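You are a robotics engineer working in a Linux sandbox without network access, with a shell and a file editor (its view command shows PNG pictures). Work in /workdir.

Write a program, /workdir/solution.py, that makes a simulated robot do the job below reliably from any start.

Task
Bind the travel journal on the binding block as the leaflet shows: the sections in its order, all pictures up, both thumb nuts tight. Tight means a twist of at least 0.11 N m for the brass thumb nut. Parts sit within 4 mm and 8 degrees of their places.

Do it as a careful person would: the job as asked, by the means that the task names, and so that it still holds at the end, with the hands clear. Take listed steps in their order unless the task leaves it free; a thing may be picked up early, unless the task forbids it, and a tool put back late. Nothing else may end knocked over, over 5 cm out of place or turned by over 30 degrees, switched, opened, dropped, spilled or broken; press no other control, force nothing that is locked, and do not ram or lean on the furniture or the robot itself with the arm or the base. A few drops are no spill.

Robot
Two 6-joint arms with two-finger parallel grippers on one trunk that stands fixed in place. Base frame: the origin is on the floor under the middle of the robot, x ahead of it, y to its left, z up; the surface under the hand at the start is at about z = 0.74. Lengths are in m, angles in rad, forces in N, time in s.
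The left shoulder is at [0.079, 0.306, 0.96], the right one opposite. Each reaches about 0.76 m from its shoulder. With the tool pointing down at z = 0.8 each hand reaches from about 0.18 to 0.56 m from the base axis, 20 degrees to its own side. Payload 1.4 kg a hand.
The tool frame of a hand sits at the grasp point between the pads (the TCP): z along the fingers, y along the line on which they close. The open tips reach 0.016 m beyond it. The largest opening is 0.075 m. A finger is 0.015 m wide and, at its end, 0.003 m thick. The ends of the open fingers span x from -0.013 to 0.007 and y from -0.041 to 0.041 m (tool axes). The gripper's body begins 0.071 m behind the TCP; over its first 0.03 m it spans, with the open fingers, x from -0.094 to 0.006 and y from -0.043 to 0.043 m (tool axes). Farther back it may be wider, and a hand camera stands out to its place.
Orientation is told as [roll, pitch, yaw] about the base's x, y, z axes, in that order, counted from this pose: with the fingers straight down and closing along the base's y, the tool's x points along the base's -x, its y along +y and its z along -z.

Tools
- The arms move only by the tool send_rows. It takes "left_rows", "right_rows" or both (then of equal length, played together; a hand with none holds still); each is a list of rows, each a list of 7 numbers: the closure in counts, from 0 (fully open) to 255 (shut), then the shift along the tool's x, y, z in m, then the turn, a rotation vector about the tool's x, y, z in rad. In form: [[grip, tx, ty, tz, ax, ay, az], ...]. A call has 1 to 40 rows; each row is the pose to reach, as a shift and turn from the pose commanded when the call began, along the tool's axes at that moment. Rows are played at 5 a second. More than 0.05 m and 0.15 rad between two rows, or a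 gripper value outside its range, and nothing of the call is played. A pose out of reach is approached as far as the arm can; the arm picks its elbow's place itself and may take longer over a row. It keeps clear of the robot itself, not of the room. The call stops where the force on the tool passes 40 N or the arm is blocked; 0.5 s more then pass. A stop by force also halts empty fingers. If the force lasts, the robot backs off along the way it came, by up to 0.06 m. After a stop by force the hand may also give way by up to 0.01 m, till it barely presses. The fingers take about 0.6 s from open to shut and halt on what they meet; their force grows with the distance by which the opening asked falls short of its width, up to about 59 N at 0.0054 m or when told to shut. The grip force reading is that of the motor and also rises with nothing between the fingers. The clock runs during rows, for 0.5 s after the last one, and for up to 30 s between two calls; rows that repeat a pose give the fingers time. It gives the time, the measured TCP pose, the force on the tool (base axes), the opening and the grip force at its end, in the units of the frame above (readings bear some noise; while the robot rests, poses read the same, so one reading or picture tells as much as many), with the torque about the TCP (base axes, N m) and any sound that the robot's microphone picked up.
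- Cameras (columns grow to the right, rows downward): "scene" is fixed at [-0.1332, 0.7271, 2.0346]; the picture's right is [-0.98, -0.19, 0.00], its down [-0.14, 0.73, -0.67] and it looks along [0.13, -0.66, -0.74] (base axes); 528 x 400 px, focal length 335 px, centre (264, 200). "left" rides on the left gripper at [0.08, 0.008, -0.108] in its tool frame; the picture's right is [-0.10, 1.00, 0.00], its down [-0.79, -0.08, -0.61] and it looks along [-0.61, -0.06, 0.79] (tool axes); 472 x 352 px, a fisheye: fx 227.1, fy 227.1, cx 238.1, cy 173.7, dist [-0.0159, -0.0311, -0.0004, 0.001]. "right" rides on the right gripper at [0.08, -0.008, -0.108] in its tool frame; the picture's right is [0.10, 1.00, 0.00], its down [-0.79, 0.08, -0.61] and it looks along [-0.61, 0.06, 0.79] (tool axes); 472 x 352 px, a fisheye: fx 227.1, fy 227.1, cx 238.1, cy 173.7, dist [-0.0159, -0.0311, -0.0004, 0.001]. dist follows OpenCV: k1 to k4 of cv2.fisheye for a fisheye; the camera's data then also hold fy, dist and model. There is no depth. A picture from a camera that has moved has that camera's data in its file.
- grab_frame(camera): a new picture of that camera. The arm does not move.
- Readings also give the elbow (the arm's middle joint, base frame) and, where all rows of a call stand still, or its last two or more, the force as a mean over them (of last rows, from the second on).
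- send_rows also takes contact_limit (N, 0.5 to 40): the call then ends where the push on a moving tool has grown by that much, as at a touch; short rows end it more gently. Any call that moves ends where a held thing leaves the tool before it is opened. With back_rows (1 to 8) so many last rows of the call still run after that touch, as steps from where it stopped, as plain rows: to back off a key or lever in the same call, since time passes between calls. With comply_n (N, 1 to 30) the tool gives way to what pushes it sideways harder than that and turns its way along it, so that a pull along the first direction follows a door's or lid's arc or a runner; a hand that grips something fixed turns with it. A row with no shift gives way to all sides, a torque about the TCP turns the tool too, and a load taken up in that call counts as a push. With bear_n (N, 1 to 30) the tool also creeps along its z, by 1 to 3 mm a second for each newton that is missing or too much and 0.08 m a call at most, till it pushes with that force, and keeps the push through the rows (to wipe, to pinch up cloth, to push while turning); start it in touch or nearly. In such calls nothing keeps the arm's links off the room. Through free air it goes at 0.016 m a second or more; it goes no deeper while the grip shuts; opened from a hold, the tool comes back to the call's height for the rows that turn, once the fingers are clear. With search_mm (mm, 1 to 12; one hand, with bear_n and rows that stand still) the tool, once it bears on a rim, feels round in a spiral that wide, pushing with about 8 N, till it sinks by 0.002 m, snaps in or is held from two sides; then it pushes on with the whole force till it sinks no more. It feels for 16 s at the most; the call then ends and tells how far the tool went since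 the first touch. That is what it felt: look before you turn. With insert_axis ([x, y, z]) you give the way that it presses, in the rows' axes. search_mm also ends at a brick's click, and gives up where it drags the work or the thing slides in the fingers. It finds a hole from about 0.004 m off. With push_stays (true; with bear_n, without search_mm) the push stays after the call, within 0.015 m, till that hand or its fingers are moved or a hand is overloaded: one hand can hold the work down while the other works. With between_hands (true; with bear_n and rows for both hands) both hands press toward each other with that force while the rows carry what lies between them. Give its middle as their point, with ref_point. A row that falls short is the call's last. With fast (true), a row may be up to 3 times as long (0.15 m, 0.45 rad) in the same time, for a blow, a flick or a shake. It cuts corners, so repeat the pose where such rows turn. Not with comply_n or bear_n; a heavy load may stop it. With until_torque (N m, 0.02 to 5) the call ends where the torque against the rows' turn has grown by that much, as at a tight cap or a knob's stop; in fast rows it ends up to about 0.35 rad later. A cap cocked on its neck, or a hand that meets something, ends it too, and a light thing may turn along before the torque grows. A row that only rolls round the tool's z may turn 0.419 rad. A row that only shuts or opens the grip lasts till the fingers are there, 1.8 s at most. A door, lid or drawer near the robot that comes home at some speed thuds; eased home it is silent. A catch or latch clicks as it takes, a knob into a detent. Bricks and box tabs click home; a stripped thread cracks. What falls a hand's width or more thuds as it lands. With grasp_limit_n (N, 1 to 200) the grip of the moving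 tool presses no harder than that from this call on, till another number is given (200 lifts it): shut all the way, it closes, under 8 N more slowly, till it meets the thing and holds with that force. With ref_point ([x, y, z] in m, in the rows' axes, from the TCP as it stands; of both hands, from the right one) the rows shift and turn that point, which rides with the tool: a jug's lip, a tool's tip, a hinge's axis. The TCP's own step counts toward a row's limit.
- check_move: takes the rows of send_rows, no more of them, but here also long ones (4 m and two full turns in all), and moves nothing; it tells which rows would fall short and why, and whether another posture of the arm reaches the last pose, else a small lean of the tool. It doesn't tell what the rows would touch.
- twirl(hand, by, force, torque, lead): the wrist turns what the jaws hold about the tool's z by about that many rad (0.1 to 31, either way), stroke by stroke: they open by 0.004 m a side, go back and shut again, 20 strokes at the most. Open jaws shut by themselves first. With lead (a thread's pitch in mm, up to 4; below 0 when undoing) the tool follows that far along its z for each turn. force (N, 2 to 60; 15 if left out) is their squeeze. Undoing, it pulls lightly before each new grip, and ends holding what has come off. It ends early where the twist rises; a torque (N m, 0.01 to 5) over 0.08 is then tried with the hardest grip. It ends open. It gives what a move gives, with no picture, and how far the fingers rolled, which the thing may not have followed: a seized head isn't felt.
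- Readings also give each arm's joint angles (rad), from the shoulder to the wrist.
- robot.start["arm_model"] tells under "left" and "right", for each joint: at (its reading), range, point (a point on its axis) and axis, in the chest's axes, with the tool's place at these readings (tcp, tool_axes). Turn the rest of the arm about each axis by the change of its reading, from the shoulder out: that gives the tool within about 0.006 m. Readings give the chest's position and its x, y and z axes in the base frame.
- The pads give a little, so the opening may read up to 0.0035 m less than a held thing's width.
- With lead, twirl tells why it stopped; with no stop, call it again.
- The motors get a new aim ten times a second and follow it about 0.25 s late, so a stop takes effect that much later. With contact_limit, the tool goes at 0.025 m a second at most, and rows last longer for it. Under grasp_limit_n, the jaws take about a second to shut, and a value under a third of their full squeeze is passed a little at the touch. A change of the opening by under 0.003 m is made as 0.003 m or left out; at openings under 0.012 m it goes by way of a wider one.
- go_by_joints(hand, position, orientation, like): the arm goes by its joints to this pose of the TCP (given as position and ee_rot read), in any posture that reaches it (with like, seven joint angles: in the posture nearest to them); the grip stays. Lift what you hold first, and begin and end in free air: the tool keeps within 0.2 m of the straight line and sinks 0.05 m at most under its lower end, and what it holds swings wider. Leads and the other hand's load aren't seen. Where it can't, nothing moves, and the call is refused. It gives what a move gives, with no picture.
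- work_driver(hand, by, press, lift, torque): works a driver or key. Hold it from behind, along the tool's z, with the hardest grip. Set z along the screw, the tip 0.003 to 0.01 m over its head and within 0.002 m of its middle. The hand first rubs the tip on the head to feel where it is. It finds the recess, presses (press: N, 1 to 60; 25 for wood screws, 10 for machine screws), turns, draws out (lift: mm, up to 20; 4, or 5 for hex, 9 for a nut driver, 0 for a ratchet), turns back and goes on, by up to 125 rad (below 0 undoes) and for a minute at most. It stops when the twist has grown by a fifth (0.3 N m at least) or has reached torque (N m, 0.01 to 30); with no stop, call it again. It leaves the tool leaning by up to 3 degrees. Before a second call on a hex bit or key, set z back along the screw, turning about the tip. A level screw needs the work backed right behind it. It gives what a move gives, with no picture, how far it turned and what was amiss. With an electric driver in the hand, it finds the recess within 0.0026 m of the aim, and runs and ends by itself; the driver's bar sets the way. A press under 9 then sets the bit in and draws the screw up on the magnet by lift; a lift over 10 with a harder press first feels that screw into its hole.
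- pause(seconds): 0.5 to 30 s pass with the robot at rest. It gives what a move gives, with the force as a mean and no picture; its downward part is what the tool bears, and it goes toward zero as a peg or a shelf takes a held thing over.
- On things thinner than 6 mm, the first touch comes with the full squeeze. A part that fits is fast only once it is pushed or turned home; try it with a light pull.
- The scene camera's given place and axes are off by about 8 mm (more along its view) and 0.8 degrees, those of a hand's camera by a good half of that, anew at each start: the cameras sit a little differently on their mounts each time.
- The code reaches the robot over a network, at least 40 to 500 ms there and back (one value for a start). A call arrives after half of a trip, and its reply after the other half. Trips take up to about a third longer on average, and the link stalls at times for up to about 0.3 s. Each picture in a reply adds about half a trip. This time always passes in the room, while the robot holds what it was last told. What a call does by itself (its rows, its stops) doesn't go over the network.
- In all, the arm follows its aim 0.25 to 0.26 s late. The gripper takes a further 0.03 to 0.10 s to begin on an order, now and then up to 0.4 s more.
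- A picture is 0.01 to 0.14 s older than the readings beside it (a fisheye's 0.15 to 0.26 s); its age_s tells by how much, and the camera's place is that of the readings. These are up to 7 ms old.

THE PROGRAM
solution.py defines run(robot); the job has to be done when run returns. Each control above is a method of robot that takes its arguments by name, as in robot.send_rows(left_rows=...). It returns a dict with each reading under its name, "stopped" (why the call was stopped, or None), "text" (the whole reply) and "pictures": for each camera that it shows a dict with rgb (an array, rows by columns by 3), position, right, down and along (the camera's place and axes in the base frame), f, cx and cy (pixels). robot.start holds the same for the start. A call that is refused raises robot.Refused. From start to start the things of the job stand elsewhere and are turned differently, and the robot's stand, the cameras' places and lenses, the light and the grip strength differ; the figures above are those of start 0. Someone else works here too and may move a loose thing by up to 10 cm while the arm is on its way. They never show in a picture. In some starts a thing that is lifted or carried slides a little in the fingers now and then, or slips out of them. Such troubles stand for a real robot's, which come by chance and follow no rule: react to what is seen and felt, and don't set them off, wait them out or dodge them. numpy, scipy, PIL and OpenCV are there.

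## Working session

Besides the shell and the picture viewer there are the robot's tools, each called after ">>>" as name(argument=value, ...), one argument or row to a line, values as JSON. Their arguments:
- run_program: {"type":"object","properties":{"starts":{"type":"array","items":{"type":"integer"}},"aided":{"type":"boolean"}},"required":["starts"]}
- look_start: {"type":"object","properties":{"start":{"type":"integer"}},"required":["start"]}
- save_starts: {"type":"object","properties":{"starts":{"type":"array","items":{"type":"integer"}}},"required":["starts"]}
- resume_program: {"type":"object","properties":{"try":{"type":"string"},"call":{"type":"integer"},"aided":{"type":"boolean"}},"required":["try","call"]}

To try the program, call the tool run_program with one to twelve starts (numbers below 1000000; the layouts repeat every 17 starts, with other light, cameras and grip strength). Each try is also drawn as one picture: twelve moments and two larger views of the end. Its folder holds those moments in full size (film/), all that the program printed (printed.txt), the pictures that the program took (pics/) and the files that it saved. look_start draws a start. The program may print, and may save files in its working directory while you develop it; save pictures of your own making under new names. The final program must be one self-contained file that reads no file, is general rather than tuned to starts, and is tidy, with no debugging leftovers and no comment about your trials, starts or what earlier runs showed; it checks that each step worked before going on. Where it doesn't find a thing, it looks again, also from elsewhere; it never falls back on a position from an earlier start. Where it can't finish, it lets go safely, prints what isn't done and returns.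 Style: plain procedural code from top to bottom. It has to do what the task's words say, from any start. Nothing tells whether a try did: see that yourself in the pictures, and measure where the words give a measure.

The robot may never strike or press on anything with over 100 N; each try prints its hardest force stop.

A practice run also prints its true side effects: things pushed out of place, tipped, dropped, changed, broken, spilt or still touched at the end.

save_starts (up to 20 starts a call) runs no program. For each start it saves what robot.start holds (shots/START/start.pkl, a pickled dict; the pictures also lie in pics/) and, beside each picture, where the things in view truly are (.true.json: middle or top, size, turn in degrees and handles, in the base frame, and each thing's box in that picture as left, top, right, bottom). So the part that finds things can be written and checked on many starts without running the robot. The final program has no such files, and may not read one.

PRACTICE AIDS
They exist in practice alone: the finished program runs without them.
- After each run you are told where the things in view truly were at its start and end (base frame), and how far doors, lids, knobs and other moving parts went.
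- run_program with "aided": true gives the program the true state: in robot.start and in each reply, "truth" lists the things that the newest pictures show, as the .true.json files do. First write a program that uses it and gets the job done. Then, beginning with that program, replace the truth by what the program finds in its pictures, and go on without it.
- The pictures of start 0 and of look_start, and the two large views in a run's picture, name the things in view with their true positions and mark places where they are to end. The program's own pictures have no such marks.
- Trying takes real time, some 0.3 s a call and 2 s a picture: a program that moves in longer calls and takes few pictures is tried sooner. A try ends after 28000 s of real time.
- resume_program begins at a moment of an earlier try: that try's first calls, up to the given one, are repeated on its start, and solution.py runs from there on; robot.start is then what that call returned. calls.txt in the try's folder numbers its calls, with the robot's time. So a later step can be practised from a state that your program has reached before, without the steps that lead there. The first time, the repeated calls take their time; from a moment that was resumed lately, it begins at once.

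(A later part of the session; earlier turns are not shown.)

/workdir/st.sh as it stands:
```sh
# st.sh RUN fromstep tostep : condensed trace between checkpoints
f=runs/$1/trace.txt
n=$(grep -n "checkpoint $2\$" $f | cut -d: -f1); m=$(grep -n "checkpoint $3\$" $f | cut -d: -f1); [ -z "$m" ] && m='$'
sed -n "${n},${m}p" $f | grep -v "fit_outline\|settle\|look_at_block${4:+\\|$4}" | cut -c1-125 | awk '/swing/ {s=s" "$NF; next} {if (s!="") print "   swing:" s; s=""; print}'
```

```bash
cd /workdir && ./st.sh 029_start16 0 end | head -150
```

```text
  68    185 ## checkpoint 0
  68    185 set_bar 
  68    185  inspect_small bar
  71    195   fit_small  -> fit s0.89 v1.00 m0.89 <615.1 -263.1 736.8 y133.6 l0.2>
  73    202   fit_small  -> fit s0.72 v1.00 m0.72 <615.4 -263.6 738.3 y133.0 l0.2>
  73    202   fit_small  -> fit s0.88 v1.00 m0.88 <614.2 -262.4 738.0 y132.3 l0.4>
  73    202   fit_small  -> fit s0.76 v1.00 m0.76 <615.2 -263.7 737.7 y133.0 l1.1>
  73    202   inspect_small -> True
  73    202  stand_bar_on_block (,)
  73    202   plan_move  -> R c2.2 p[ 0.  0. 40.] t32 r0 y180 via<396.3 127.0 775.0 y-86.7 l0.0>
  73    202   plan_move  -> R c4.2 p[ 0.  0. 40.] t24 r0 y180 via<516.0 -264.0 745.0 y180.0 l0.0>
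  73    202   pick bar R c2.2 p[ 0.  0. 40.] t32 r0 y180 via<396.3 127.0 775.0 y-86.7 l0.0>
  75    209    fit_small  -> fit s0.86 v1.00 m0.86 <616.1 -261.5 736.3 y134.1 l0.6>
  75    209    see bar -> <616.1 -261.5 736.3 y134.1 l0.6>
  75    209    feel_floor  -> <616.1 -261.5 736.3 y134.1 l0.6>
  78    216    shut -> 41.2
  80    219    see_held  -> 0.0009858
  80    219    pick -> True
  83    230   see_held  -> 0.0004082
  83    230   see block 0.15 -> <406.6 177.2 770.4 y-101.8 l0.0>
  83    230   put_down 
  85    235    see_held  -> 0.0002962
  88    242  plan_move  -> L c0.0 p[ 0.  0. 40.] t8 r0 y-0
  88    242  pick bar L c0.0 p[ 0.  0. 40.] t8 r0 y-0
  91    254   fit_small  -> fit s0.99 v1.00 m0.93 <396.7 124.4 769.9 y-87.1 l0.5>
  91    254   see bar -> <396.7 124.4 770.0 y-87.1 l0.5>
  91    254   feel_floor  -> <396.7 124.4 770.0 y-87.1 l0.5>
  93    260   shut -> 40.9
  95    262   see_held  -> 0.0002617
  95    262   pick -> True
  98    275  see_held  -> 0
  98    275  see block 0.15 -> <407.4 176.1 768.7 y-101.8 l0.0>
 100    281  too_high  -> -0.001555
 101    283  too_high  -> -0.001596
 102    286  too_high  -> -0.001427
 103    288  too_high  -> -0.001764
 104    291  too_high  -> -0.001441
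 105    293  too_high  -> -0.001513
 106    296  too_high  -> -0.001402
 106    296  rub_in  -> False
 108    301  see_held  -> 0
 108    301  see block 0.15 -> <407.3 176.0 768.7 y-101.7 l0.0>
 111    308  too_high  -> -0.00159
 112    311  too_high  -> -0.001632
 113    314  too_high  -> -0.001796
 114    316  too_high  -> -0.002157
 115    318  too_high  -> -0.001824
 116    321  too_high  -> -0.001907
 117    324  too_high  -> -0.001796
 117    324  rub_in  -> False
 119    329  see_held  -> 0
 119    329  see block 0.15 -> <407.3 176.2 768.6 y-101.6 l0.0>
 122    336  too_high  -> -0.002156
 123    338  too_high  -> -0.001769
 124    341  too_high  -> -0.002109
 125    343  too_high  -> -0.001616
 126    346  too_high  -> -0.001707
 127    348  too_high  -> -0.001792
 128    351  too_high  -> -0.001688
 128    351  rub_in  -> False
 130    356  see_held  -> 0
 130    356  see block 0.15 -> <406.7 176.1 768.6 y-101.8 l0.0>
 133    363  too_high  -> -0.001148
 134    366  too_high  -> -0.001188
 135    368  too_high  -> -0.001585
 136    370  too_high  -> -0.001493
 137    373  too_high  -> -0.001167
 138    376  too_high  -> -0.001945
 139    379  too_high  -> -0.001553
 139    379  rub_in  -> False
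 141    384  see_held  -> 0
 141    384  see block 0.15 -> <407.4 176.5 768.9 y-101.6 l0.0>
 144    391  too_high  -> -0.00138
 145    393  too_high  -> -0.0009998
 146    396  too_high  -> -0.001619
 147    398  too_high  -> -0.001307
 148    401  too_high  -> -0.001666
 149    403  too_high  -> -0.001729
 150    406  too_high  -> -0.001624
 150    406  rub_in  -> False
 152    411  see_held  -> 0
 152    411  see block 0.15 -> <406.5 176.2 768.6 y-101.7 l0.0>
 160    425  too_high  -> -0.001446
 161    427  too_high  -> -0.001487
 162    430  too_high  -> -0.001476
 163    432  too_high  -> -0.001817
 164    435  too_high  -> -0.001495
 165    437  too_high  -> -0.001557
 166    440  too_high  -> -0.00145
 166    440  rub_in  -> False
 168    445  see_held  -> 0
 168    445  see block 0.15 -> <407.1 175.9 769.2 y-101.8 l0.0>
 172    454  too_high  -> -0.001527
 173    456  too_high  -> -0.001346
 174    459  too_high  -> -0.00128
 175    461  too_high  -> -0.001193
 176    464  too_high  -> -0.001546
 177    466  too_high  -> -0.00162
 178    469  too_high  -> -0.001511
 178    469  rub_in  -> False
 180    474  see_held  -> 0
 180    474  see block 0.15 -> <406.6 175.8 769.0 y-101.9 l0.0>
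 184    482  too_high  -> -0.001212
 185    485  too_high  -> -0.001254
 186    488  too_high  -> -0.001192
 187    490  too_high  -> -0.001115
 188    493  too_high  -> -0.00149
 189    495  too_high  -> -0.001552
 190    498  too_high  -> -0.001875
 190    498  rub_in  -> False
 192    503  see_held  -> 0
 192    503  see block 0.15 -> <407.4 176.5 769.1 y-101.7 l0.0>
 194    508  too_high  -> -0.001804
 195    511  too_high  -> -0.001452
 196    514  too_high  -> -0.001804
 197    516  too_high  -> -0.001313
 198    519  too_high  -> -0.001398
 199    521  too_high  -> -0.001462
 200    524  too_high  -> -0.00139
 200    524  rub_in  -> False
 200    524  !! set_bar: the bar does not go into its pocket
 200    524 free_hands 
 202    530  plan_move  -> None
 202    530  put_down 
 205    541   see_held  -> 0.0009541
 209    550 set_bar 
 209    550  plan_move  -> L c0.0 p[ 0.  0. 40.] t8 r0 y-0
 209    550  pick bar L c0.0 p[ 0.  0. 40.] t8 r0 y-0
 211    553   fit_small  -> fit s0.94 v1.00 m0.91 <395.4 126.0 771.6 y-86.9 l0.5>
 211    553   see bar -> <395.4 126.0 771.6 y-86.9 l0.5>
 211    553   feel_floor  -> <395.4 126.0 771.6 y-86.9 l0.5>
 213    559   shut -> 40.9
 215    561   see_held  -> 0.0003716
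 215    561   pick -> True
 218    573  see_held  -> 0
 218    573  see block 0.15 -> <406.6 176.8 768.9 y-101.8 l0.0>
 220    579  too_high  -> -0.003705
 220    579  rub_in  -> True
 222    583  bar_is_seated 
 224    589   see block -> <408.3 175.1 768.5 y-101.6 l0.0>
 224    589   fit_small  -> fit s0.78 v1.00 m0.74 <422.7 246.9 764.0 y-102.5 l0.8>
 224    589   bar_is_seated -> True
 224    589 ## checkpoint 1
 224    589 lay_plate back
 224    589  plan_move  -> None
 224    589  plan_move  -> None
 224    589  plan_slide back -> c[-70.   0.   0.] d[-999.8  -22.2   -0. ] l0.040 short0.165
 224    589  slide back [-70.   0.   0.] [-999.8  -22.2   -0. ] 0.04
 224    589   plan_hook  -> R <715.0 -558.3 765.5 y-88.7 l48.0> <670.0 -559.3 765.5 y-88.7 l48.0>
 230    606   inspect_plate back
```

```bash
cd /workdir && cat src/30_arms.py src/45_travel.py
```

```text
# ---------------------------------------------------------------- moving the soft arms

FULL_OPENING = 0.075
GEAR_PLAY = 1e-3 * np.array([2.8, 0, 0, 0.5, 1.6, 1.1])
WORK_POSTURE = np.array([0.0, 0.6, 1.55, 1.0, np.pi / 2, 0.0])
BEAM_FRONT, BEAM_BOTTOM, BEAM_TOP = 0.149, 0.796, 0.853
JOINT_GIVE = 1e-3 * np.array([0, 7.0, -5.6, -17.0, -13.6, 0])


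def camera_pose(picture):
    axes = np.array([picture["right"], picture["down"], picture["along"]]).T
    return pose(picture["position"], turn(turn_of(axes)))


def new_arm(hand, start):
    q, picture = read_joints(start, hand), start["pictures"][hand]
    tool = forward(hand, q)
    mount = inverse(tool) @ camera_pose(picture)
    return Record(hand=hand, q=q, play=np.zeros(6), command=tool, sense=np.zeros(6),
                  gap=FULL_OPENING, opening=FULL_OPENING, twist=0.0, berth=0.022, held=None, mount=mount,
                  lens=make_lens(picture), offsets=np.zeros(6), shift=np.zeros(3), wrist=np.eye(4))


def tool_at(arm, q):
    """Where the fingers truly are when the joints read q."""
    return shifted(forward(arm.hand, q + arm.offsets + JOINT_GIVE * (q - WORK_POSTURE)), arm.shift) @ arm.wrist


def tool_of(arm):
    return tool_at(arm, arm.q + arm.play)


def joints_at(arm, T):
    q = joints_for(arm.hand, shifted(T @ inverse(arm.wrist), -arm.shift)) - arm.offsets
    return WORK_POSTURE + (q - WORK_POSTURE) / (1 + JOINT_GIVE)


def joint_room(q):
    """How far the joint nearest to its limit is from it."""
    return np.minimum(q - JOINT_LOW, JOINT_HIGH - q).min(-1)


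def body_room(arm, q, gap=FULL_OPENING):
    """How far the hand may still come toward the robot's crossbeam and shoulders."""
    tips = gap / 2 + 0.0035
    corners = [(x, side * y, z) for side in (1, -1) for x, y, z in (
        (0.006, tips, 0.016), (-0.006, tips, 0.016), (0.006, tips + 0.014, -0.035), (-0.114, 0.045, -0.035), (0.095, 0.012, -0.121),
        (-0.053, 0.063, -0.054), (0.001, 0.063, -0.054), (-0.053, 0.063, -0.067), (0.001, 0.063, -0.067))]
    x, y, z = np.moveaxis(apply(forward(arm.hand, q), corners), -1, 0)
    beam = np.linalg.norm(np.maximum([x - BEAM_FRONT, np.abs(y) - 0.426, z - BEAM_TOP, BEAM_BOTTOM - z], 0), axis=0)
    shoulder = np.linalg.norm([x - SHOULDER_X, np.abs(y) - SHOULDER_Y, np.maximum(z - 1.0, 0)], axis=0) - 0.05
    return np.minimum(beam, shoulder).min(-1) - arm.berth


def room_at(arm, poses, gap=FULL_OPENING):
    """The joint angles for many poses, and the room that is left there; a millimetre from the body counts as 0.02 rad."""
    q = joints_at(arm, poses)
    room = joint_room(q)
    near = (poses[..., 0, 3] < 0.35) & (room > -0.1)
    room[near] = np.minimum(room[near], 20 * body_room(arm, q[near], gap))
    return q, room


def friction(hand, q):
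    """How far each joint sags past its command, and how far it trails it."""
    wrist = chain(hand, q)[2][4]
    out = np.hypot(wrist[0] - SHOULDER_X, wrist[1] - SIDE[hand] * SHOULDER_Y) - 0.4
    return (1e-3 * np.array([0, 3 + 12 * out, 2.5, 0, 0, 0]),
            1e-3 * np.array([5.8, 22.5 + 62 * out, 12.5, 9, 10, 8.5]))


def take_up_play(arm, q):
    arm.play = np.clip(arm.play - (q - arm.q), -GEAR_PLAY, GEAR_PLAY)
    arm.q = q


def take_readings(job, reply):
    for hand, arm in job.arms.items():
        take_up_play(arm, read_joints(reply, hand))
        arm.opening, arm.twist = reply[hand + "_opening"], reply[hand + "_ft_torque"][2]


def pin_command(job, arm):
    """Commands the pose that the arm has, so that the commanded pose is known again."""
    arm.command = forward(arm.hand, np.clip(arm.q - friction(arm.hand, arm.q)[0], JOINT_LOW - 0.03, JOINT_HIGH + 0.03))
    angles = Rotation.from_matrix(arm.command[:3, :3] @ TOOL_DOWN).as_euler("xyz")
    try:
        take_readings(job, job.robot.go_by_joints(hand=arm.hand, position=arm.command[:3, 3].tolist(),
                                                  orientation=angles.tolist()))
    except job.robot.Refused:
        take_readings(job, job.robot.pause(seconds=0.5))
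    arm.sense = np.zeros(6)


def send(job, arm, commands, **options):
    """Plays commanded poses, one a row. Returns why the robot stopped, or None."""
    poses = [arm.command]
    for T in commands:
        step = difference(T, poses[-1])
        count = int(max(np.linalg.norm(step[:3]) / 0.048, np.linalg.norm(step[3:]) / 0.145)) + 1
        poses += [between(poses[-1], T, k / count) for k in range(1, count + 1)]
    grip = float(np.clip(255 * (1 - arm.gap / FULL_OPENING), 0, 255))
    poses = poses[1:]
    while poses:
        rows = []
        for T in poses[:40]:
            relative = inverse(arm.command) @ T
            rows.append([grip] + relative[:3, 3].tolist() + turn_of(relative[:3, :3]).tolist())
            if np.linalg.norm(rows[-1][4:]) > 2.8:
                break
        reply = job.robot.send_rows(**{arm.hand + "_rows": rows}, **options)
        arm.command, poses = poses[len(rows) - 1], poses[len(rows):]
        take_readings(job, reply)
        if reply["stopped"] or "out of reach" in reply["text"]:
            arm.berth += 0.003 * ("robot's body" in reply["text"])
            for each in job.arms.values():
                pin_command(job, each)
            return reply["stopped"] or "a pose was out of reach"
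    return None


def command_for(arm, motors):
    return forward(arm.hand, np.clip(motors, JOINT_LOW - (0, 0, 0.1, 0.04, 0.04, 0.035), JOINT_HIGH + 0.035))


def follow(job, arm, path, rest=2, **options):
    """Leads the arm along joint angles, commanding each joint ahead by its friction."""
    level, sense = arm.q + arm.play, np.zeros(6)
    levels, senses = [level], [sense]
    for q in path:
        moving = np.abs(q - level) > 0.002
        sense = np.where(moving, np.sign(q - level), sense)
        level = np.where(moving | (sense * (q - level) > 0), q, level)
        levels.append(level)
        senses.append(sense)
    commands = []
    for level, sense, coming in zip(levels, senses, senses[1:] + senses[-1:]):
        sag, band = friction(arm.hand, level)
        lead = np.where(coming != sense, 0.7 * coming, sense)
        motor = level + np.where(lead == 0, -arm.play, lead * (band + GEAR_PLAY))
        commands.append(command_for(arm, motor - sag))
    for level in levels[1:len(levels) // 2]:
        take_up_play(arm, level)
    arm.sense = senses[-1]
    stopped = send(job, arm, commands + commands[-1:] * rest, **options)
    if stopped:
        raise RuntimeError("the %s arm was stopped: %s" % (arm.hand, stopped))


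def eased(length, limit):
    """Shares of a way, one a row, that start and end gently; length and limit are in the same unit."""
    count = int(np.ceil(length / limit))
    steps = np.minimum(np.minimum(np.arange(1, count + 3), np.arange(count + 2, 0, -1)) ** 1.5 / 5, 1)
    return np.cumsum(steps) / steps.sum()


def straight_path(arm, start, goal, speed):
    step = difference(goal, start)
    length = max(np.linalg.norm(step[:3]), 0.2 * np.linalg.norm(step[3:]), 1e-6)
    return [joints_at(arm, between(start, goal, share)) for share in eased(length, speed / 5)]


def move(job, arm, *goals, speed=0.05, rest=2):
    """Moves the fingers in straight lines through the poses."""
    path, start = [], tool_of(arm)
    for goal in goals:
        path += straight_path(arm, start, goal, speed)
        start = goal
    if min(joint_room(q) for q in path) < min(-0.06, joint_room(arm.q) - 0.03):
        raise RuntimeError("a pose is out of the %s arm's reach" % arm.hand)
    follow(job, arm, path, rest)


def sunk(arm, q, point, height):
    """The joint angles at which the shoulder alone has brought a point of the tool to this height."""
    for _ in range(3):
        at = apply(tool_at(arm, q), point)
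        q = q + np.eye(6)[1] * (at[2] - height) / (bearing(arm, at)[1] - 0.02)
    return q


def correction(q, slopes, error, movers):
    """A small step of the joints that takes an error away; those that are of little use are left alone."""
    give = movers * np.array([0.005, 0.012, 0.008, 0.02, 0.02, 0.03]) ** 2
    for _ in range(3):
        step = give * (slopes.T @ np.linalg.solve(slopes * give @ slopes.T + np.eye(6), error))
        stuck = np.where(step > 0, q + step > JOINT_HIGH + 0.02, q + step < JOINT_LOW - 0.02)
        give = np.where(stuck | (np.linalg.norm(slopes * step, axis=0) < 0.35), 0, give)
    return np.where(give > 0, step, 0)


def settle(job, arm, goal, point=(0, 0, 0.012), within=(0.0007, 0.001, 0.02, 0.012), tries=5, ahead=False):
    """Corrects what friction left: within holds the level, height, tilt and turn errors allowed at a point of the tool.

    The wrist does it if it can, as it moves more finely. With ahead, the goal is to be met when the shoulder sinks.
    """
    allowed = np.array(within)[[0, 0, 1, 2, 2, 3]]
    goal = goal @ pose(point)

    def miss(q):
        return difference(goal, tool_at(arm, sunk(arm, q, point, goal[2, 3]) if ahead else q) @ pose(point)) / allowed

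    for attempt in range(tries + 1):
        q = arm.q + arm.play
        error = miss(q)
        worst = max(np.hypot(*error[:2]), np.abs(error[2:]).max())
        if attempt == tries or worst < 1:
            return worst
        slopes = np.array([(error - miss(q + 1e-4 * e)) / 1e-4 for e in np.eye(6)]).T
        step = correction(q, slopes, error, np.array([0, not ahead, 0, 1, 1, 1]))
        if np.abs(error - slopes @ step).max() > 0.8:
            step = correction(q, slopes, error, np.array([1, not ahead, 1, 1, 1, 1]))
        sag, band = friction(arm.hand, q)
        sense = np.sign(step)
        fresh = q + step - sag + sense * (band + GEAR_PLAY)
        further = np.clip(joints_for(arm.hand, arm.command) + 0.9 * step, fresh - 0.008, fresh + 0.008)
        motors = np.where(sense == 0, arm.q - sag, np.where(sense == arm.sense, further, fresh))
        arm.sense = sense
        stopped = send(job, arm, [command_for(arm, motors)] * 3)
        if stopped:
            raise RuntimeError("the %s arm was stopped: %s" % (arm.hand, stopped))


def set_grip(job, arm, gap, force=None, rows=2):
    """Opens or shuts the fingers to a gap while the joints stay where they are."""
    arm.gap, arm.sense = gap, np.zeros(6)
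    still = forward(arm.hand, arm.q - friction(arm.hand, arm.q)[0])
    send(job, arm, [still] * rows, **({"grasp_limit_n": force} if force else {}))


def look(job, arm):
    picture = job.robot.grab_frame(camera=arm.hand)["pictures"][arm.hand]
    return placed(Record(arm=arm, q=arm.q + arm.play, lens=arm.lens, image=picture["rgb"].astype(np.float32) / GREY,
                         clear=clear_mask(arm.lens, arm.mount, arm.opening)))


def placed(view):
    """Sets the view's camera pose by what is now known of the arm."""
    view.T = tool_at(view.arm, view.q) @ view.arm.mount
    return view


# ---------------------------------------------------------------- learning where the hands truly are

# Per arm: six joint offsets, the fingers' error in the work posture, and a shift and turn of the hand.
ERROR_SPREAD = np.array([0.012, 0.018, 0.018, 0.06, 0.04, 0.06, 0.003, 0.003, 0.008] + [0.0012] * 3 + [0.006] * 3)
POSE_NOISE = np.diag([0.0007] * 3 + [0.004] * 3) ** 2


def set_errors(arm, errors):
    arm.offsets = errors[:6]
    arm.shift = errors[6:9] + (forward(arm.hand, WORK_POSTURE) - forward(arm.hand, WORK_POSTURE + arm.offsets))[:3, 3]
    arm.wrist = pose(errors[9:12], turn(errors[12:]))


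def note_sighting(job, view, fit, place):
    """Keeps a sighting of a thing that lies level; place is shared by all sightings of it at that spot."""
    weight = fit.info @ np.linalg.inv(3 * np.eye(6) + POSE_NOISE @ fit.info)
    job.sightings.append(Record(arm=view.arm, q=view.q, seen=inverse(view.T @ inverse(view.arm.mount)) @ fit.T,
                                weight=(weight + weight.T) / 2, place=place))


def calibrate(job, rounds=2):
    """Finds the arms' errors and the things' places that agree best with all sightings."""
    places = list({id(s.place): s.place for s in job.sightings}.values())
    column = {id(place): 30 + 3 * k for k, place in enumerate(places)}
    home = {hand: jacobian(hand, WORK_POSTURE)[:3] for hand in HANDS}
    prior = np.r_[np.tile(ERROR_SPREAD ** -2.0, 2), np.ones(3 * len(places))]
    for _ in range(rounds):
        normal, slope = np.diag(prior), -prior * np.r_[job.errors, np.zeros(3 * len(places))]
        for s in job.sightings:
            _, axes, points = chain(s.arm.hand, s.q + s.arm.offsets)
            tool = tool_at(s.arm, s.q)
            thing, R = tool @ s.seen, tool[:3, :3]
            slopes = np.zeros((6, 18))
            slopes[:, :6] = np.vstack([np.cross(axes, thing[:3, 3] - s.arm.shift - points).T - home[s.arm.hand], np.transpose(axes)])
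            slopes[:3, 6:9], slopes[:3, 9:12] = np.eye(3), R
            slopes[:, 12:15] = np.vstack([np.cross(R.T, thing[:3, 3] - tool[:3, 3]).T, R])
            slopes[[0, 1, 5], [15, 16, 17]] = -1
            error = difference(s.place.T, thing)
            weight = s.weight / (1 + error @ s.weight @ error / 25)
            at = np.r_[15 * HANDS.index(s.arm.hand) + np.arange(15), column[id(s.place)] + np.arange(3)]
            normal[np.ix_(at, at)] += slopes.T @ weight @ slopes
            slope[at] += slopes.T @ weight @ error
        step = np.linalg.solve(normal, slope)
        job.errors = job.errors + step[:30]
        for k, hand in enumerate(HANDS):
            set_errors(job.arms[hand], job.errors[15 * k:15 * k + 15])
        for place in places:
            x, y, yaw = step[column[id(place)]:][:3]
            place.T = nudged(place.T, np.array([x, y, 0, 0, 0, yaw]))


# ---------------------------------------------------------------- getting about

TRAVEL_Z = 0.855


def along_lines(corners, step):
    return np.vstack([np.linspace(a, b, 2 + int(np.linalg.norm(np.subtract(b, a)) / step))
                      for a, b in zip(corners[:-1], corners[1:])])


FINGER_HULL = along_lines(np.vstack([FINGER_OUTLINE, FINGER_ROOT, FINGER_OUTLINE[:1], FINGER_OUTLINE[-1:]]), 0.007)
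BODY_HULL = np.vstack([patch(-0.1, 0.006, -0.044, 0.044, 0.015) + (0, 0, -0.069),
                       patch(0.088, 0.088, -0.022, 0.022, 0.015) + (0, 0, -0.1),
                       patch(0.105, 0.105, -0.022, 0.022, 0.015) + (0, 0, -0.118)])


def hand_points(opening):
    """Points on the hull of the fingers, the gripper and its camera, in the tool's frame."""
    finger = FINGER_HULL + (0, opening / 2, 0)
    return np.vstack([finger, finger * (1, -1, 1), BODY_HULL])


def load_points(arm):
    points = hand_points(arm.opening)
    return points if arm.held is None else np.vstack([points, apply(arm.held.T, arm.held.points)])


def within_reach(arm, T):
    """The pose drawn toward the shoulder as far as the elbow needs, or away from the robot's body."""
    for _ in range(60):
        q = joints_at(arm, T)
        if q[2] < JOINT_LOW[2]:
            T = shifted(T, -0.002 * np.array([np.cos(q[0]), np.sin(q[0]), 0]))
        elif T[0, 3] < 0.35 and body_room(arm, q, max(arm.gap, arm.opening)) < -0.002:
            T = shifted(T, (0.002, 0, 0))
        else:
            break
    return T


def raised(arm, T):
    """The pose lifted till the hand and its load are above all things."""
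    return within_reach(arm, shifted(T, UP * max(TRAVEL_Z - apply(T, load_points(arm))[:, 2].min(), 0)))


def travel(job, arm, goal, rest=2):
    """Goes up, across by the joints and down again; the other arm makes way first."""
    other = job.arms[HANDS[1 - HANDS.index(arm.hand)]]
    if SIDE[arm.hand] * goal[1, 3] < 0.4 and SIDE[other.hand] * tool_of(other)[1, 3] < 0.3:
        park(job, other)
    pace = 0.2 if arm.held is None else 0.14
    start = tool_of(arm)
    first, last = raised(arm, start), raised(arm, goal)
    q0, q1 = joints_at(arm, first), joints_at(arm, last)
    if joint_room(joints_at(arm, goal)) < -0.06:
        raise RuntimeError("a pose is out of the %s arm's reach" % arm.hand)
    length = max(1.15 * np.linalg.norm(difference(last, first)[:3]), 0.33 * np.abs(q1 - q0).max(),
                 0.33 * np.linalg.norm(difference(last, first)[3:]), 1e-6)
    path = straight_path(arm, start, first, 0.6 * pace) if first[2, 3] - start[2, 3] > 0.002 else []
    path += [joints_at(arm, raised(arm, tool_at(arm, q0 + share * (q1 - q0)))) for share in eased(length, pace / 5)]
    path += straight_path(arm, last, goal, 0.5 * pace) if last[2, 3] - goal[2, 3] > 0.002 else []
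    follow(job, arm, path, rest)


def hand_pose(x, y, z, yaw=0.0, pitch=0.0, roll=0.0):
    """A tool pose turned by yaw and then leant about the base's x and y."""
    return pose((x, y, z), turn((roll, pitch, 0)) @ turn((0, 0, yaw)) @ TOOL_DOWN)


def park(job, arm):
    side = SIDE[arm.hand]
    travel(job, arm, hand_pose(0.24, 0.45 * side, 0.93, 0.6 * side), rest=0)


def hand_turn(yaw, tilt, roll=0.0):
    """A tool turned by yaw; tilt then lowers the camera's side and roll one finger."""
    return turn((0, 0, yaw)) @ turn((roll, 0, 0)) @ turn((0, -tilt, 0)) @ TOOL_DOWN


def bearing(arm, point):
    """The direction and level distance of a point from the arm's shoulder."""
    offset = point[:2] - (SHOULDER_X, SIDE[arm.hand] * SHOULDER_Y)
    return np.arctan2(offset[1], offset[0]), np.linalg.norm(offset)


# ---------------------------------------------------------------- keeping clear of things

TABLE_CELL = 0.003
TABLE_POINTS = np.stack(np.meshgrid(*[np.arange(a, b, TABLE_CELL) for a, b in WORK_AREA.T], [TABLE_Z], indexing="ij"), -1)[:, :, 0]
LIKE_TABLE = like_paint(np.array((110, 117, 91)), 0.5, 1.45, 0.05)


def rest_boxes(name):
    """The floor and the two rails under a plate's first place; the sections' rests join up to racks."""
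    half, foot = 0.044 if name in SECTION_PAINTS else 0.035, TABLE_Z - REST_Z
    return [((-0.062, -half, foot), (0.062, half, TRAY_Z - REST_Z)),
            ((-0.059, -half, foot), (-0.047, half, 0)), ((0.047, -half, foot), (0.059, half, 0))]


def obstacles(job, ignore=(), rests=True):
    """The boxes of all that is known to stand on the table."""
    boxes = [(thing.T, box) for name, thing in job.things.items() if name not in ignore for box in boxes_of(name)]
    boxes += [(rest, box) for name, rest in job.rests.items() if rests for box in rest_boxes(name)]
    return Record(into=np.array([inverse(T) for T, _ in boxes]), low=np.array([[box[0]] for _, box in boxes]),
                  high=np.array([[box[1]] for _, box in boxes]))


def clearance(boxes, points):
    """How far each point is from the nearest box."""
    local = apply(boxes.into, points)
    outside = np.maximum(boxes.low - local, local - boxes.high)
    return (np.linalg.norm(np.maximum(outside, 0), axis=2) + np.minimum(outside.max(2), 0)).min(0)


def hand_fits(boxes, T, gap, spare=0.0):
    """Whether the hand is clear of the table and the boxes; the fingertips may come nearest."""
    local = hand_points(gap)
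    points = apply(T, local)
    needed = spare + np.interp(local[:, 2], (-0.06, -0.02, 0.012), (0.008, 0.004, 0.0002))
    low = points[:, 2] < TRAVEL_Z + spare
    return bool((points[:, 2] - TABLE_Z > needed).all() and (clearance(boxes, points[low]) > needed[low]).all())


def note_bare_table(job, view):
    """Adds a view's votes on where the table is bare; a vote against counts less, as a thing hides more than its foot."""
    pixels = project(view, TABLE_POINTS)
    colours = sample(cv2.blur(view.image, (2, 2)), pixels)
    shown = (np.linalg.norm(TABLE_POINTS - view.T[:3, 3], axis=-1) < 0.42) & (sample(view.clear, pixels) > 0.99)
    hues = colours[..., ::2] / (colours[..., 1:2] + 0.01)
    likely = shown & (LIKE_TABLE(colours) > 0.2)
    if likely.sum() > 500:
        likely &= np.linalg.norm(hues - np.median(hues[likely], 0), axis=-1) < 0.07
        job.bare += np.where(likely, 1, -0.6) * shown


def is_bare(job, points):
    """Whether bare table was seen under each point."""
    cells = np.round((points[..., :2] - WORK_AREA[0]) / TABLE_CELL).astype(int)
    cells = np.clip(cells, 0, np.array(job.bare.shape) - 1)
    return job.bare[cells[..., 0], cells[..., 1]] > 0


def look_at(job, point, away, swing=0.0):
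    """A picture with the point in front of a camera, at least this far beyond the fingers."""
    options = []
    for arm in job.arms.values():
        views = [(pose(point - R @ (0.006, 0, gap), R), 1.2 * abs(tilt) + 0.8 * abs(yaw - swing) + 12 * (gap - away))
                 for yaw in np.linspace(-1.5, 1.5, 9) for tilt in (-0.2, 0, 0.2, 0.4, 0.6)
                 for R in [hand_turn(bearing(arm, point)[0] + yaw, tilt)] for gap in away + np.arange(0, 0.3, 0.025)]
        poses = np.array([T for T, _ in views])
        joints, rooms = room_at(arm, poses)
        rays = apply(poses, arm.mount[None, :3, 3])[:, 0] - point
        hidden = point[0] + rays[:, 0] * (BEAM_TOP - point[2]) / rays[:, 2] < BEAM_FRONT + 0.02
        costs = bearing(arm, point)[1] + 50 * np.maximum(0.08 - rooms, 0) + 5 * hidden + 3 * np.maximum(-SIDE[arm.hand] * joints[:, 0] - 0.7, 0)
        options += [(cost + more, arm, T) for (T, cost), more, room in zip(views, costs, rooms) if room > -0.04]
    boxes = obstacles(job)
    for _, arm, T in sorted(options, key=lambda option: option[0]):
        if apply(T, hand_points(FULL_OPENING))[:, 2].min() > TABLE_Z + 0.035 and hand_fits(boxes, T, FULL_OPENING, 0.015):
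            arm.gap = FULL_OPENING
            travel(job, arm, T)
            view = look(job, arm)
            note_bare_table(job, view)
            return view
    raise RuntimeError("there is no room to look")
```

```bash
cd /workdir && sed -n 1,/checkpoint\ 0/p runs/029_start16/trace.txt | cut -c1-140 | head -60; ./st.sh 029_start16 1 end | head -40; cat src/50_survey.py
```

```text
   0      0 survey 
  68    185 ## checkpoint 0
 224    589 ## checkpoint 1
 224    589 lay_plate back
 224    589  plan_move  -> None
 224    589  plan_move  -> None
 224    589  plan_slide back -> c[-70.   0.   0.] d[-999.8  -22.2   -0. ] l0.040 short0.165
 224    589  slide back [-70.   0.   0.] [-999.8  -22.2   -0. ] 0.04
 224    589   plan_hook  -> R <715.0 -558.3 765.5 y-88.7 l48.0> <670.0 -559.3 765.5 y-88.7 l48.0>
 230    606   inspect_plate back
 232    613    inspect_plate -> True
 232    613  plan_move  -> None
 232    613  plan_move  -> None
 232    613  plan_slide back -> c[-70.   0.   0.] d[-1000.      5.6    -0. ] l0.020 short0.171
 232    613  slide back [-70.   0.   0.] [-1000.      5.6    -0. ] 0.02
 232    613   plan_hook  -> R <721.6 -535.8 773.2 y-90.3 l45.0> <696.6 -535.7 773.2 y-90.3 l45.0>
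 238    630   inspect_plate back
 240    637    !! inspect_plate: there is no room to look
 240    637 free_hands 
 242    641 lay_plate back
 242    641  plan_move  -> None
 242    641  plan_move  -> None
 242    641  plan_slide back -> c[0. 0. 0.] d[-911.9  410.3    0. ] l0.150 short0.087
 242    641  slide back [0. 0. 0.] [-911.9  410.3    0. ] 0.15
 242    641   plan_hook  -> None
 242    641  !! lay_plate: there is no way to take the back
 242    641 free_hands 
 244    645 lay_plate back
 244    645  plan_move  -> None
 244    645  plan_move  -> None
 244    645  plan_slide back -> c[0. 0. 0.] d[-911.9  410.3    0. ] l0.150 short0.087
 244    645  slide back [0. 0. 0.] [-911.9  410.3    0. ] 0.15
 244    645   plan_hook  -> None
 244    645  !! lay_plate: there is no way to take the back
 244    645 free_hands 
 246    649 lay_plate back
 246    649  plan_move  -> None
 246    649  plan_move  -> None
 246    649  plan_slide back -> c[0. 0. 0.] d[-911.9  410.3    0. ] l0.150 short0.087
 246    649  slide back [0. 0. 0.] [-911.9  410.3    0. ] 0.15
 246    649   plan_hook  -> None
 246    649  !! lay_plate: there is no way to take the back


# ---------------------------------------------------------------- finding the things

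FLAT_THINGS = ["block"] + list(PAINTS)
WASHERS, NUTS = ["first washer", "second washer"], ["first nut", "second nut"]
ROUGH = np.array([0.01, 0.01, 0.01, 0.05, 0.05, 0.1])
CLOSE = np.array([0.004, 0.004, 0.002, 0.01, 0.01, 0.03])


def learn_mount(job, arm):
    """Finds where the camera sits on the hand, with the fingers held up against the wall."""
    side = SIDE[arm.hand]
    for yaw, pitch in ((0.6, -1.1), (0.2, -1.1), (0.8, -0.6)):
        travel(job, arm, pose((0.45, 0.41 * side, 1.13), turn((0, 0, yaw * side)) @ turn((0, pitch, 0)) @ TOOL_DOWN), rest=1)
        mount, support = find_mount(look(job, arm), arm.mount, arm.opening)
        if support > 0.8:
            arm.mount = mount
            return
    raise RuntimeError("the %s camera does not show its fingers clearly" % arm.hand)


def survey_poses(hand):
    side = SIDE[hand]
    return [hand_pose(x, y * side, z, yaw * side, pitch, roll * side) for x, y, z, yaw, pitch, roll in (
        (0.55, 0.38, 0.91, 0.0, -0.35, 0.0), (0.40, 0.38, 0.90, 0.3, 0.0, 0.0), (0.24, 0.36, 0.90, 0.0, 0.1, 0.0),
        (0.24, 0.10, 0.90, -0.5, 0.1, 0.0), (0.40, 0.17, 0.89, 0.0, 0.0, -0.2), (0.56, 0.14, 0.91, -0.2, -0.45, 0.0),
        (0.48, 0.15, 0.89, -1.5, 0.0, 0.0))]


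def thing_at(T, level=False, sure=True):
    """What is known of a thing: level if it lies flat at a known height, sure if it needs no new look."""
    return Record(T=T, level=level, sure=sure, on_block=None)


def top_height(name):
    return BLOCK_Z if name == "block" else REST_Z + thickness(name)


def levelled(T, z):
    return flat_pose(T[0, 3], T[1, 3], z, yaw_of(T))


def same_place(A, B, name):
    turned = wrap(yaw_of(A) - yaw_of(B))
    return distance(A, B) < 0.045 and abs(wrap(2 * turned) / 2 if name == "back" else turned) < 0.25


def place_flat_things(job, views):
    """Takes for each thing the place that most views agree on, and calibrates the arms by them."""
    for name in FLAT_THINGS:
        if name in job.things:
            continue
        sightings = [(view, spot_flat(placed(view), name, top_height(name), ROUGH)) for view in views]
        sightings = [(view, fit) for view, fit in sightings if fit]
        groups = [[(view, fit) for view, fit in sightings if same_place(fit.T, lead.T, name)] for _, lead in sightings]
        if groups:
            group = max(groups, key=lambda g: sum(fit.count * fit.support ** 4 for _, fit in g))
            job.things[name] = thing_at(levelled(max(group, key=lambda s: s[1].count)[1].T, top_height(name)), level=True)
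            for view, fit in group:
                if abs(wrap(yaw_of(fit.T) - yaw_of(job.things[name].T))) < 1:
                    note_sighting(job, view, fit, job.things[name])
    calibrate(job, 5)
    job.sightings = []
    for view in views:
        for name, thing in job.things.items():
            fit = fit_outline(placed(view), thing.T, outline_of(name), CLOSE, (4, 2.5, 2))
            if fit.support > 0.6 and fit.seen > 0.45 and distance(view.T, thing.T) < 0.35:
                note_sighting(job, view, fit, thing)
    calibrate(job, 3)


def survey_views(job, offset=(0, 0, 0)):
    views = []
    for arm in job.arms.values():
        arm.gap = FULL_OPENING
        for T in survey_poses(arm.hand):
            travel(job, arm, within_reach(arm, shifted(T, offset)))
            views.append(look(job, arm))
    return views


def past_load(view):
    """The view without what the held thing hides."""
    held = view.arm.held
    return view if held is None else without(view, apply(tool_at(view.arm, view.q) @ held.T, corners_of(held.name)))


def past_things(job, view, names):
    """The view without what these things hide."""
    for name in names:
        view = without(view, apply(job.things[name].T, corners_of(name)))
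    return view


def small_places(job, views, kind, hidden):
    """Where the views show parts of this kind, apart from the hidden things."""
    views = [past_things(job, view, hidden) for view in views]
    return agreed_places([(view, fit) for view in views for fit in spot_small(view, kind)], kind)


def read_order(job, views):
    """The sections from the bottom up, by the numbered colours on the block."""
    names, misses = list(SECTION_PAINTS), np.zeros((len(SWATCHES), len(SECTION_PAINTS)))
    for view in views:
        fit = fit_outline(view, job.things["block"].T, outline_of("block"), CLOSE, (4, 2.5, 2))
        for k, swatch in enumerate(SWATCHES if fit.support > 0.6 else ()):
            points = apply(fit.T, swatch + patch(-0.003, 0.003, -0.002, 0.002, 0.002))
            colour = colour_at(view, points)
            if colour is not None and np.linalg.norm(points[0] - view.T[:3, 3]) < 0.33:
                unlike = paint_misses(colour)
                misses[k] += [np.log1p(unlike[name]) for name in names]
    if (misses.sum(1) == 0).any():
        raise RuntimeError("the order of the sections cannot be read")
    return [names[k] for k in linear_sum_assignment(misses)[1]]


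def survey(job):
    """Calibrates the arms and finds the things."""
    for arm in job.arms.values():
        pin_command(job, arm)
    for arm in job.arms.values():
        learn_mount(job, arm)
    views = []
    for offset in ((0, 0, 0), (0.05, -0.04, 0.02), (-0.03, 0.05, -0.01)):
        views += survey_views(job, offset)
        place_flat_things(job, views)
        missing = [name for name in FLAT_THINGS if name not in job.things]
        if not missing:
            break
    if missing:
        raise RuntimeError("not found: " + ", ".join(missing))
    job.rests = {name: levelled(job.things[name].T, REST_Z) for name in PAINTS}
    for view in views:
        note_bare_table(job, placed(view))
    for kind, names in (("bar", ["bar"]), ("nut", NUTS), ("washer", WASHERS)):
        for name, place in zip(names, small_places(job, views, kind, list(job.things))):
            job.things[name] = thing_at(place.T, sure=False)
    job.order = read_order(job, views + [look_at(job, job.things["block"].T[:3, 3], 0.08)])


def new_job(robot):
    return Record(robot=robot, arms={hand: new_arm(hand, robot.start) for hand in HANDS}, sightings=[],
                  errors=np.zeros(30), things={}, rests={}, bare=np.zeros(TABLE_POINTS.shape[:2]), failed_grasps=[])
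```

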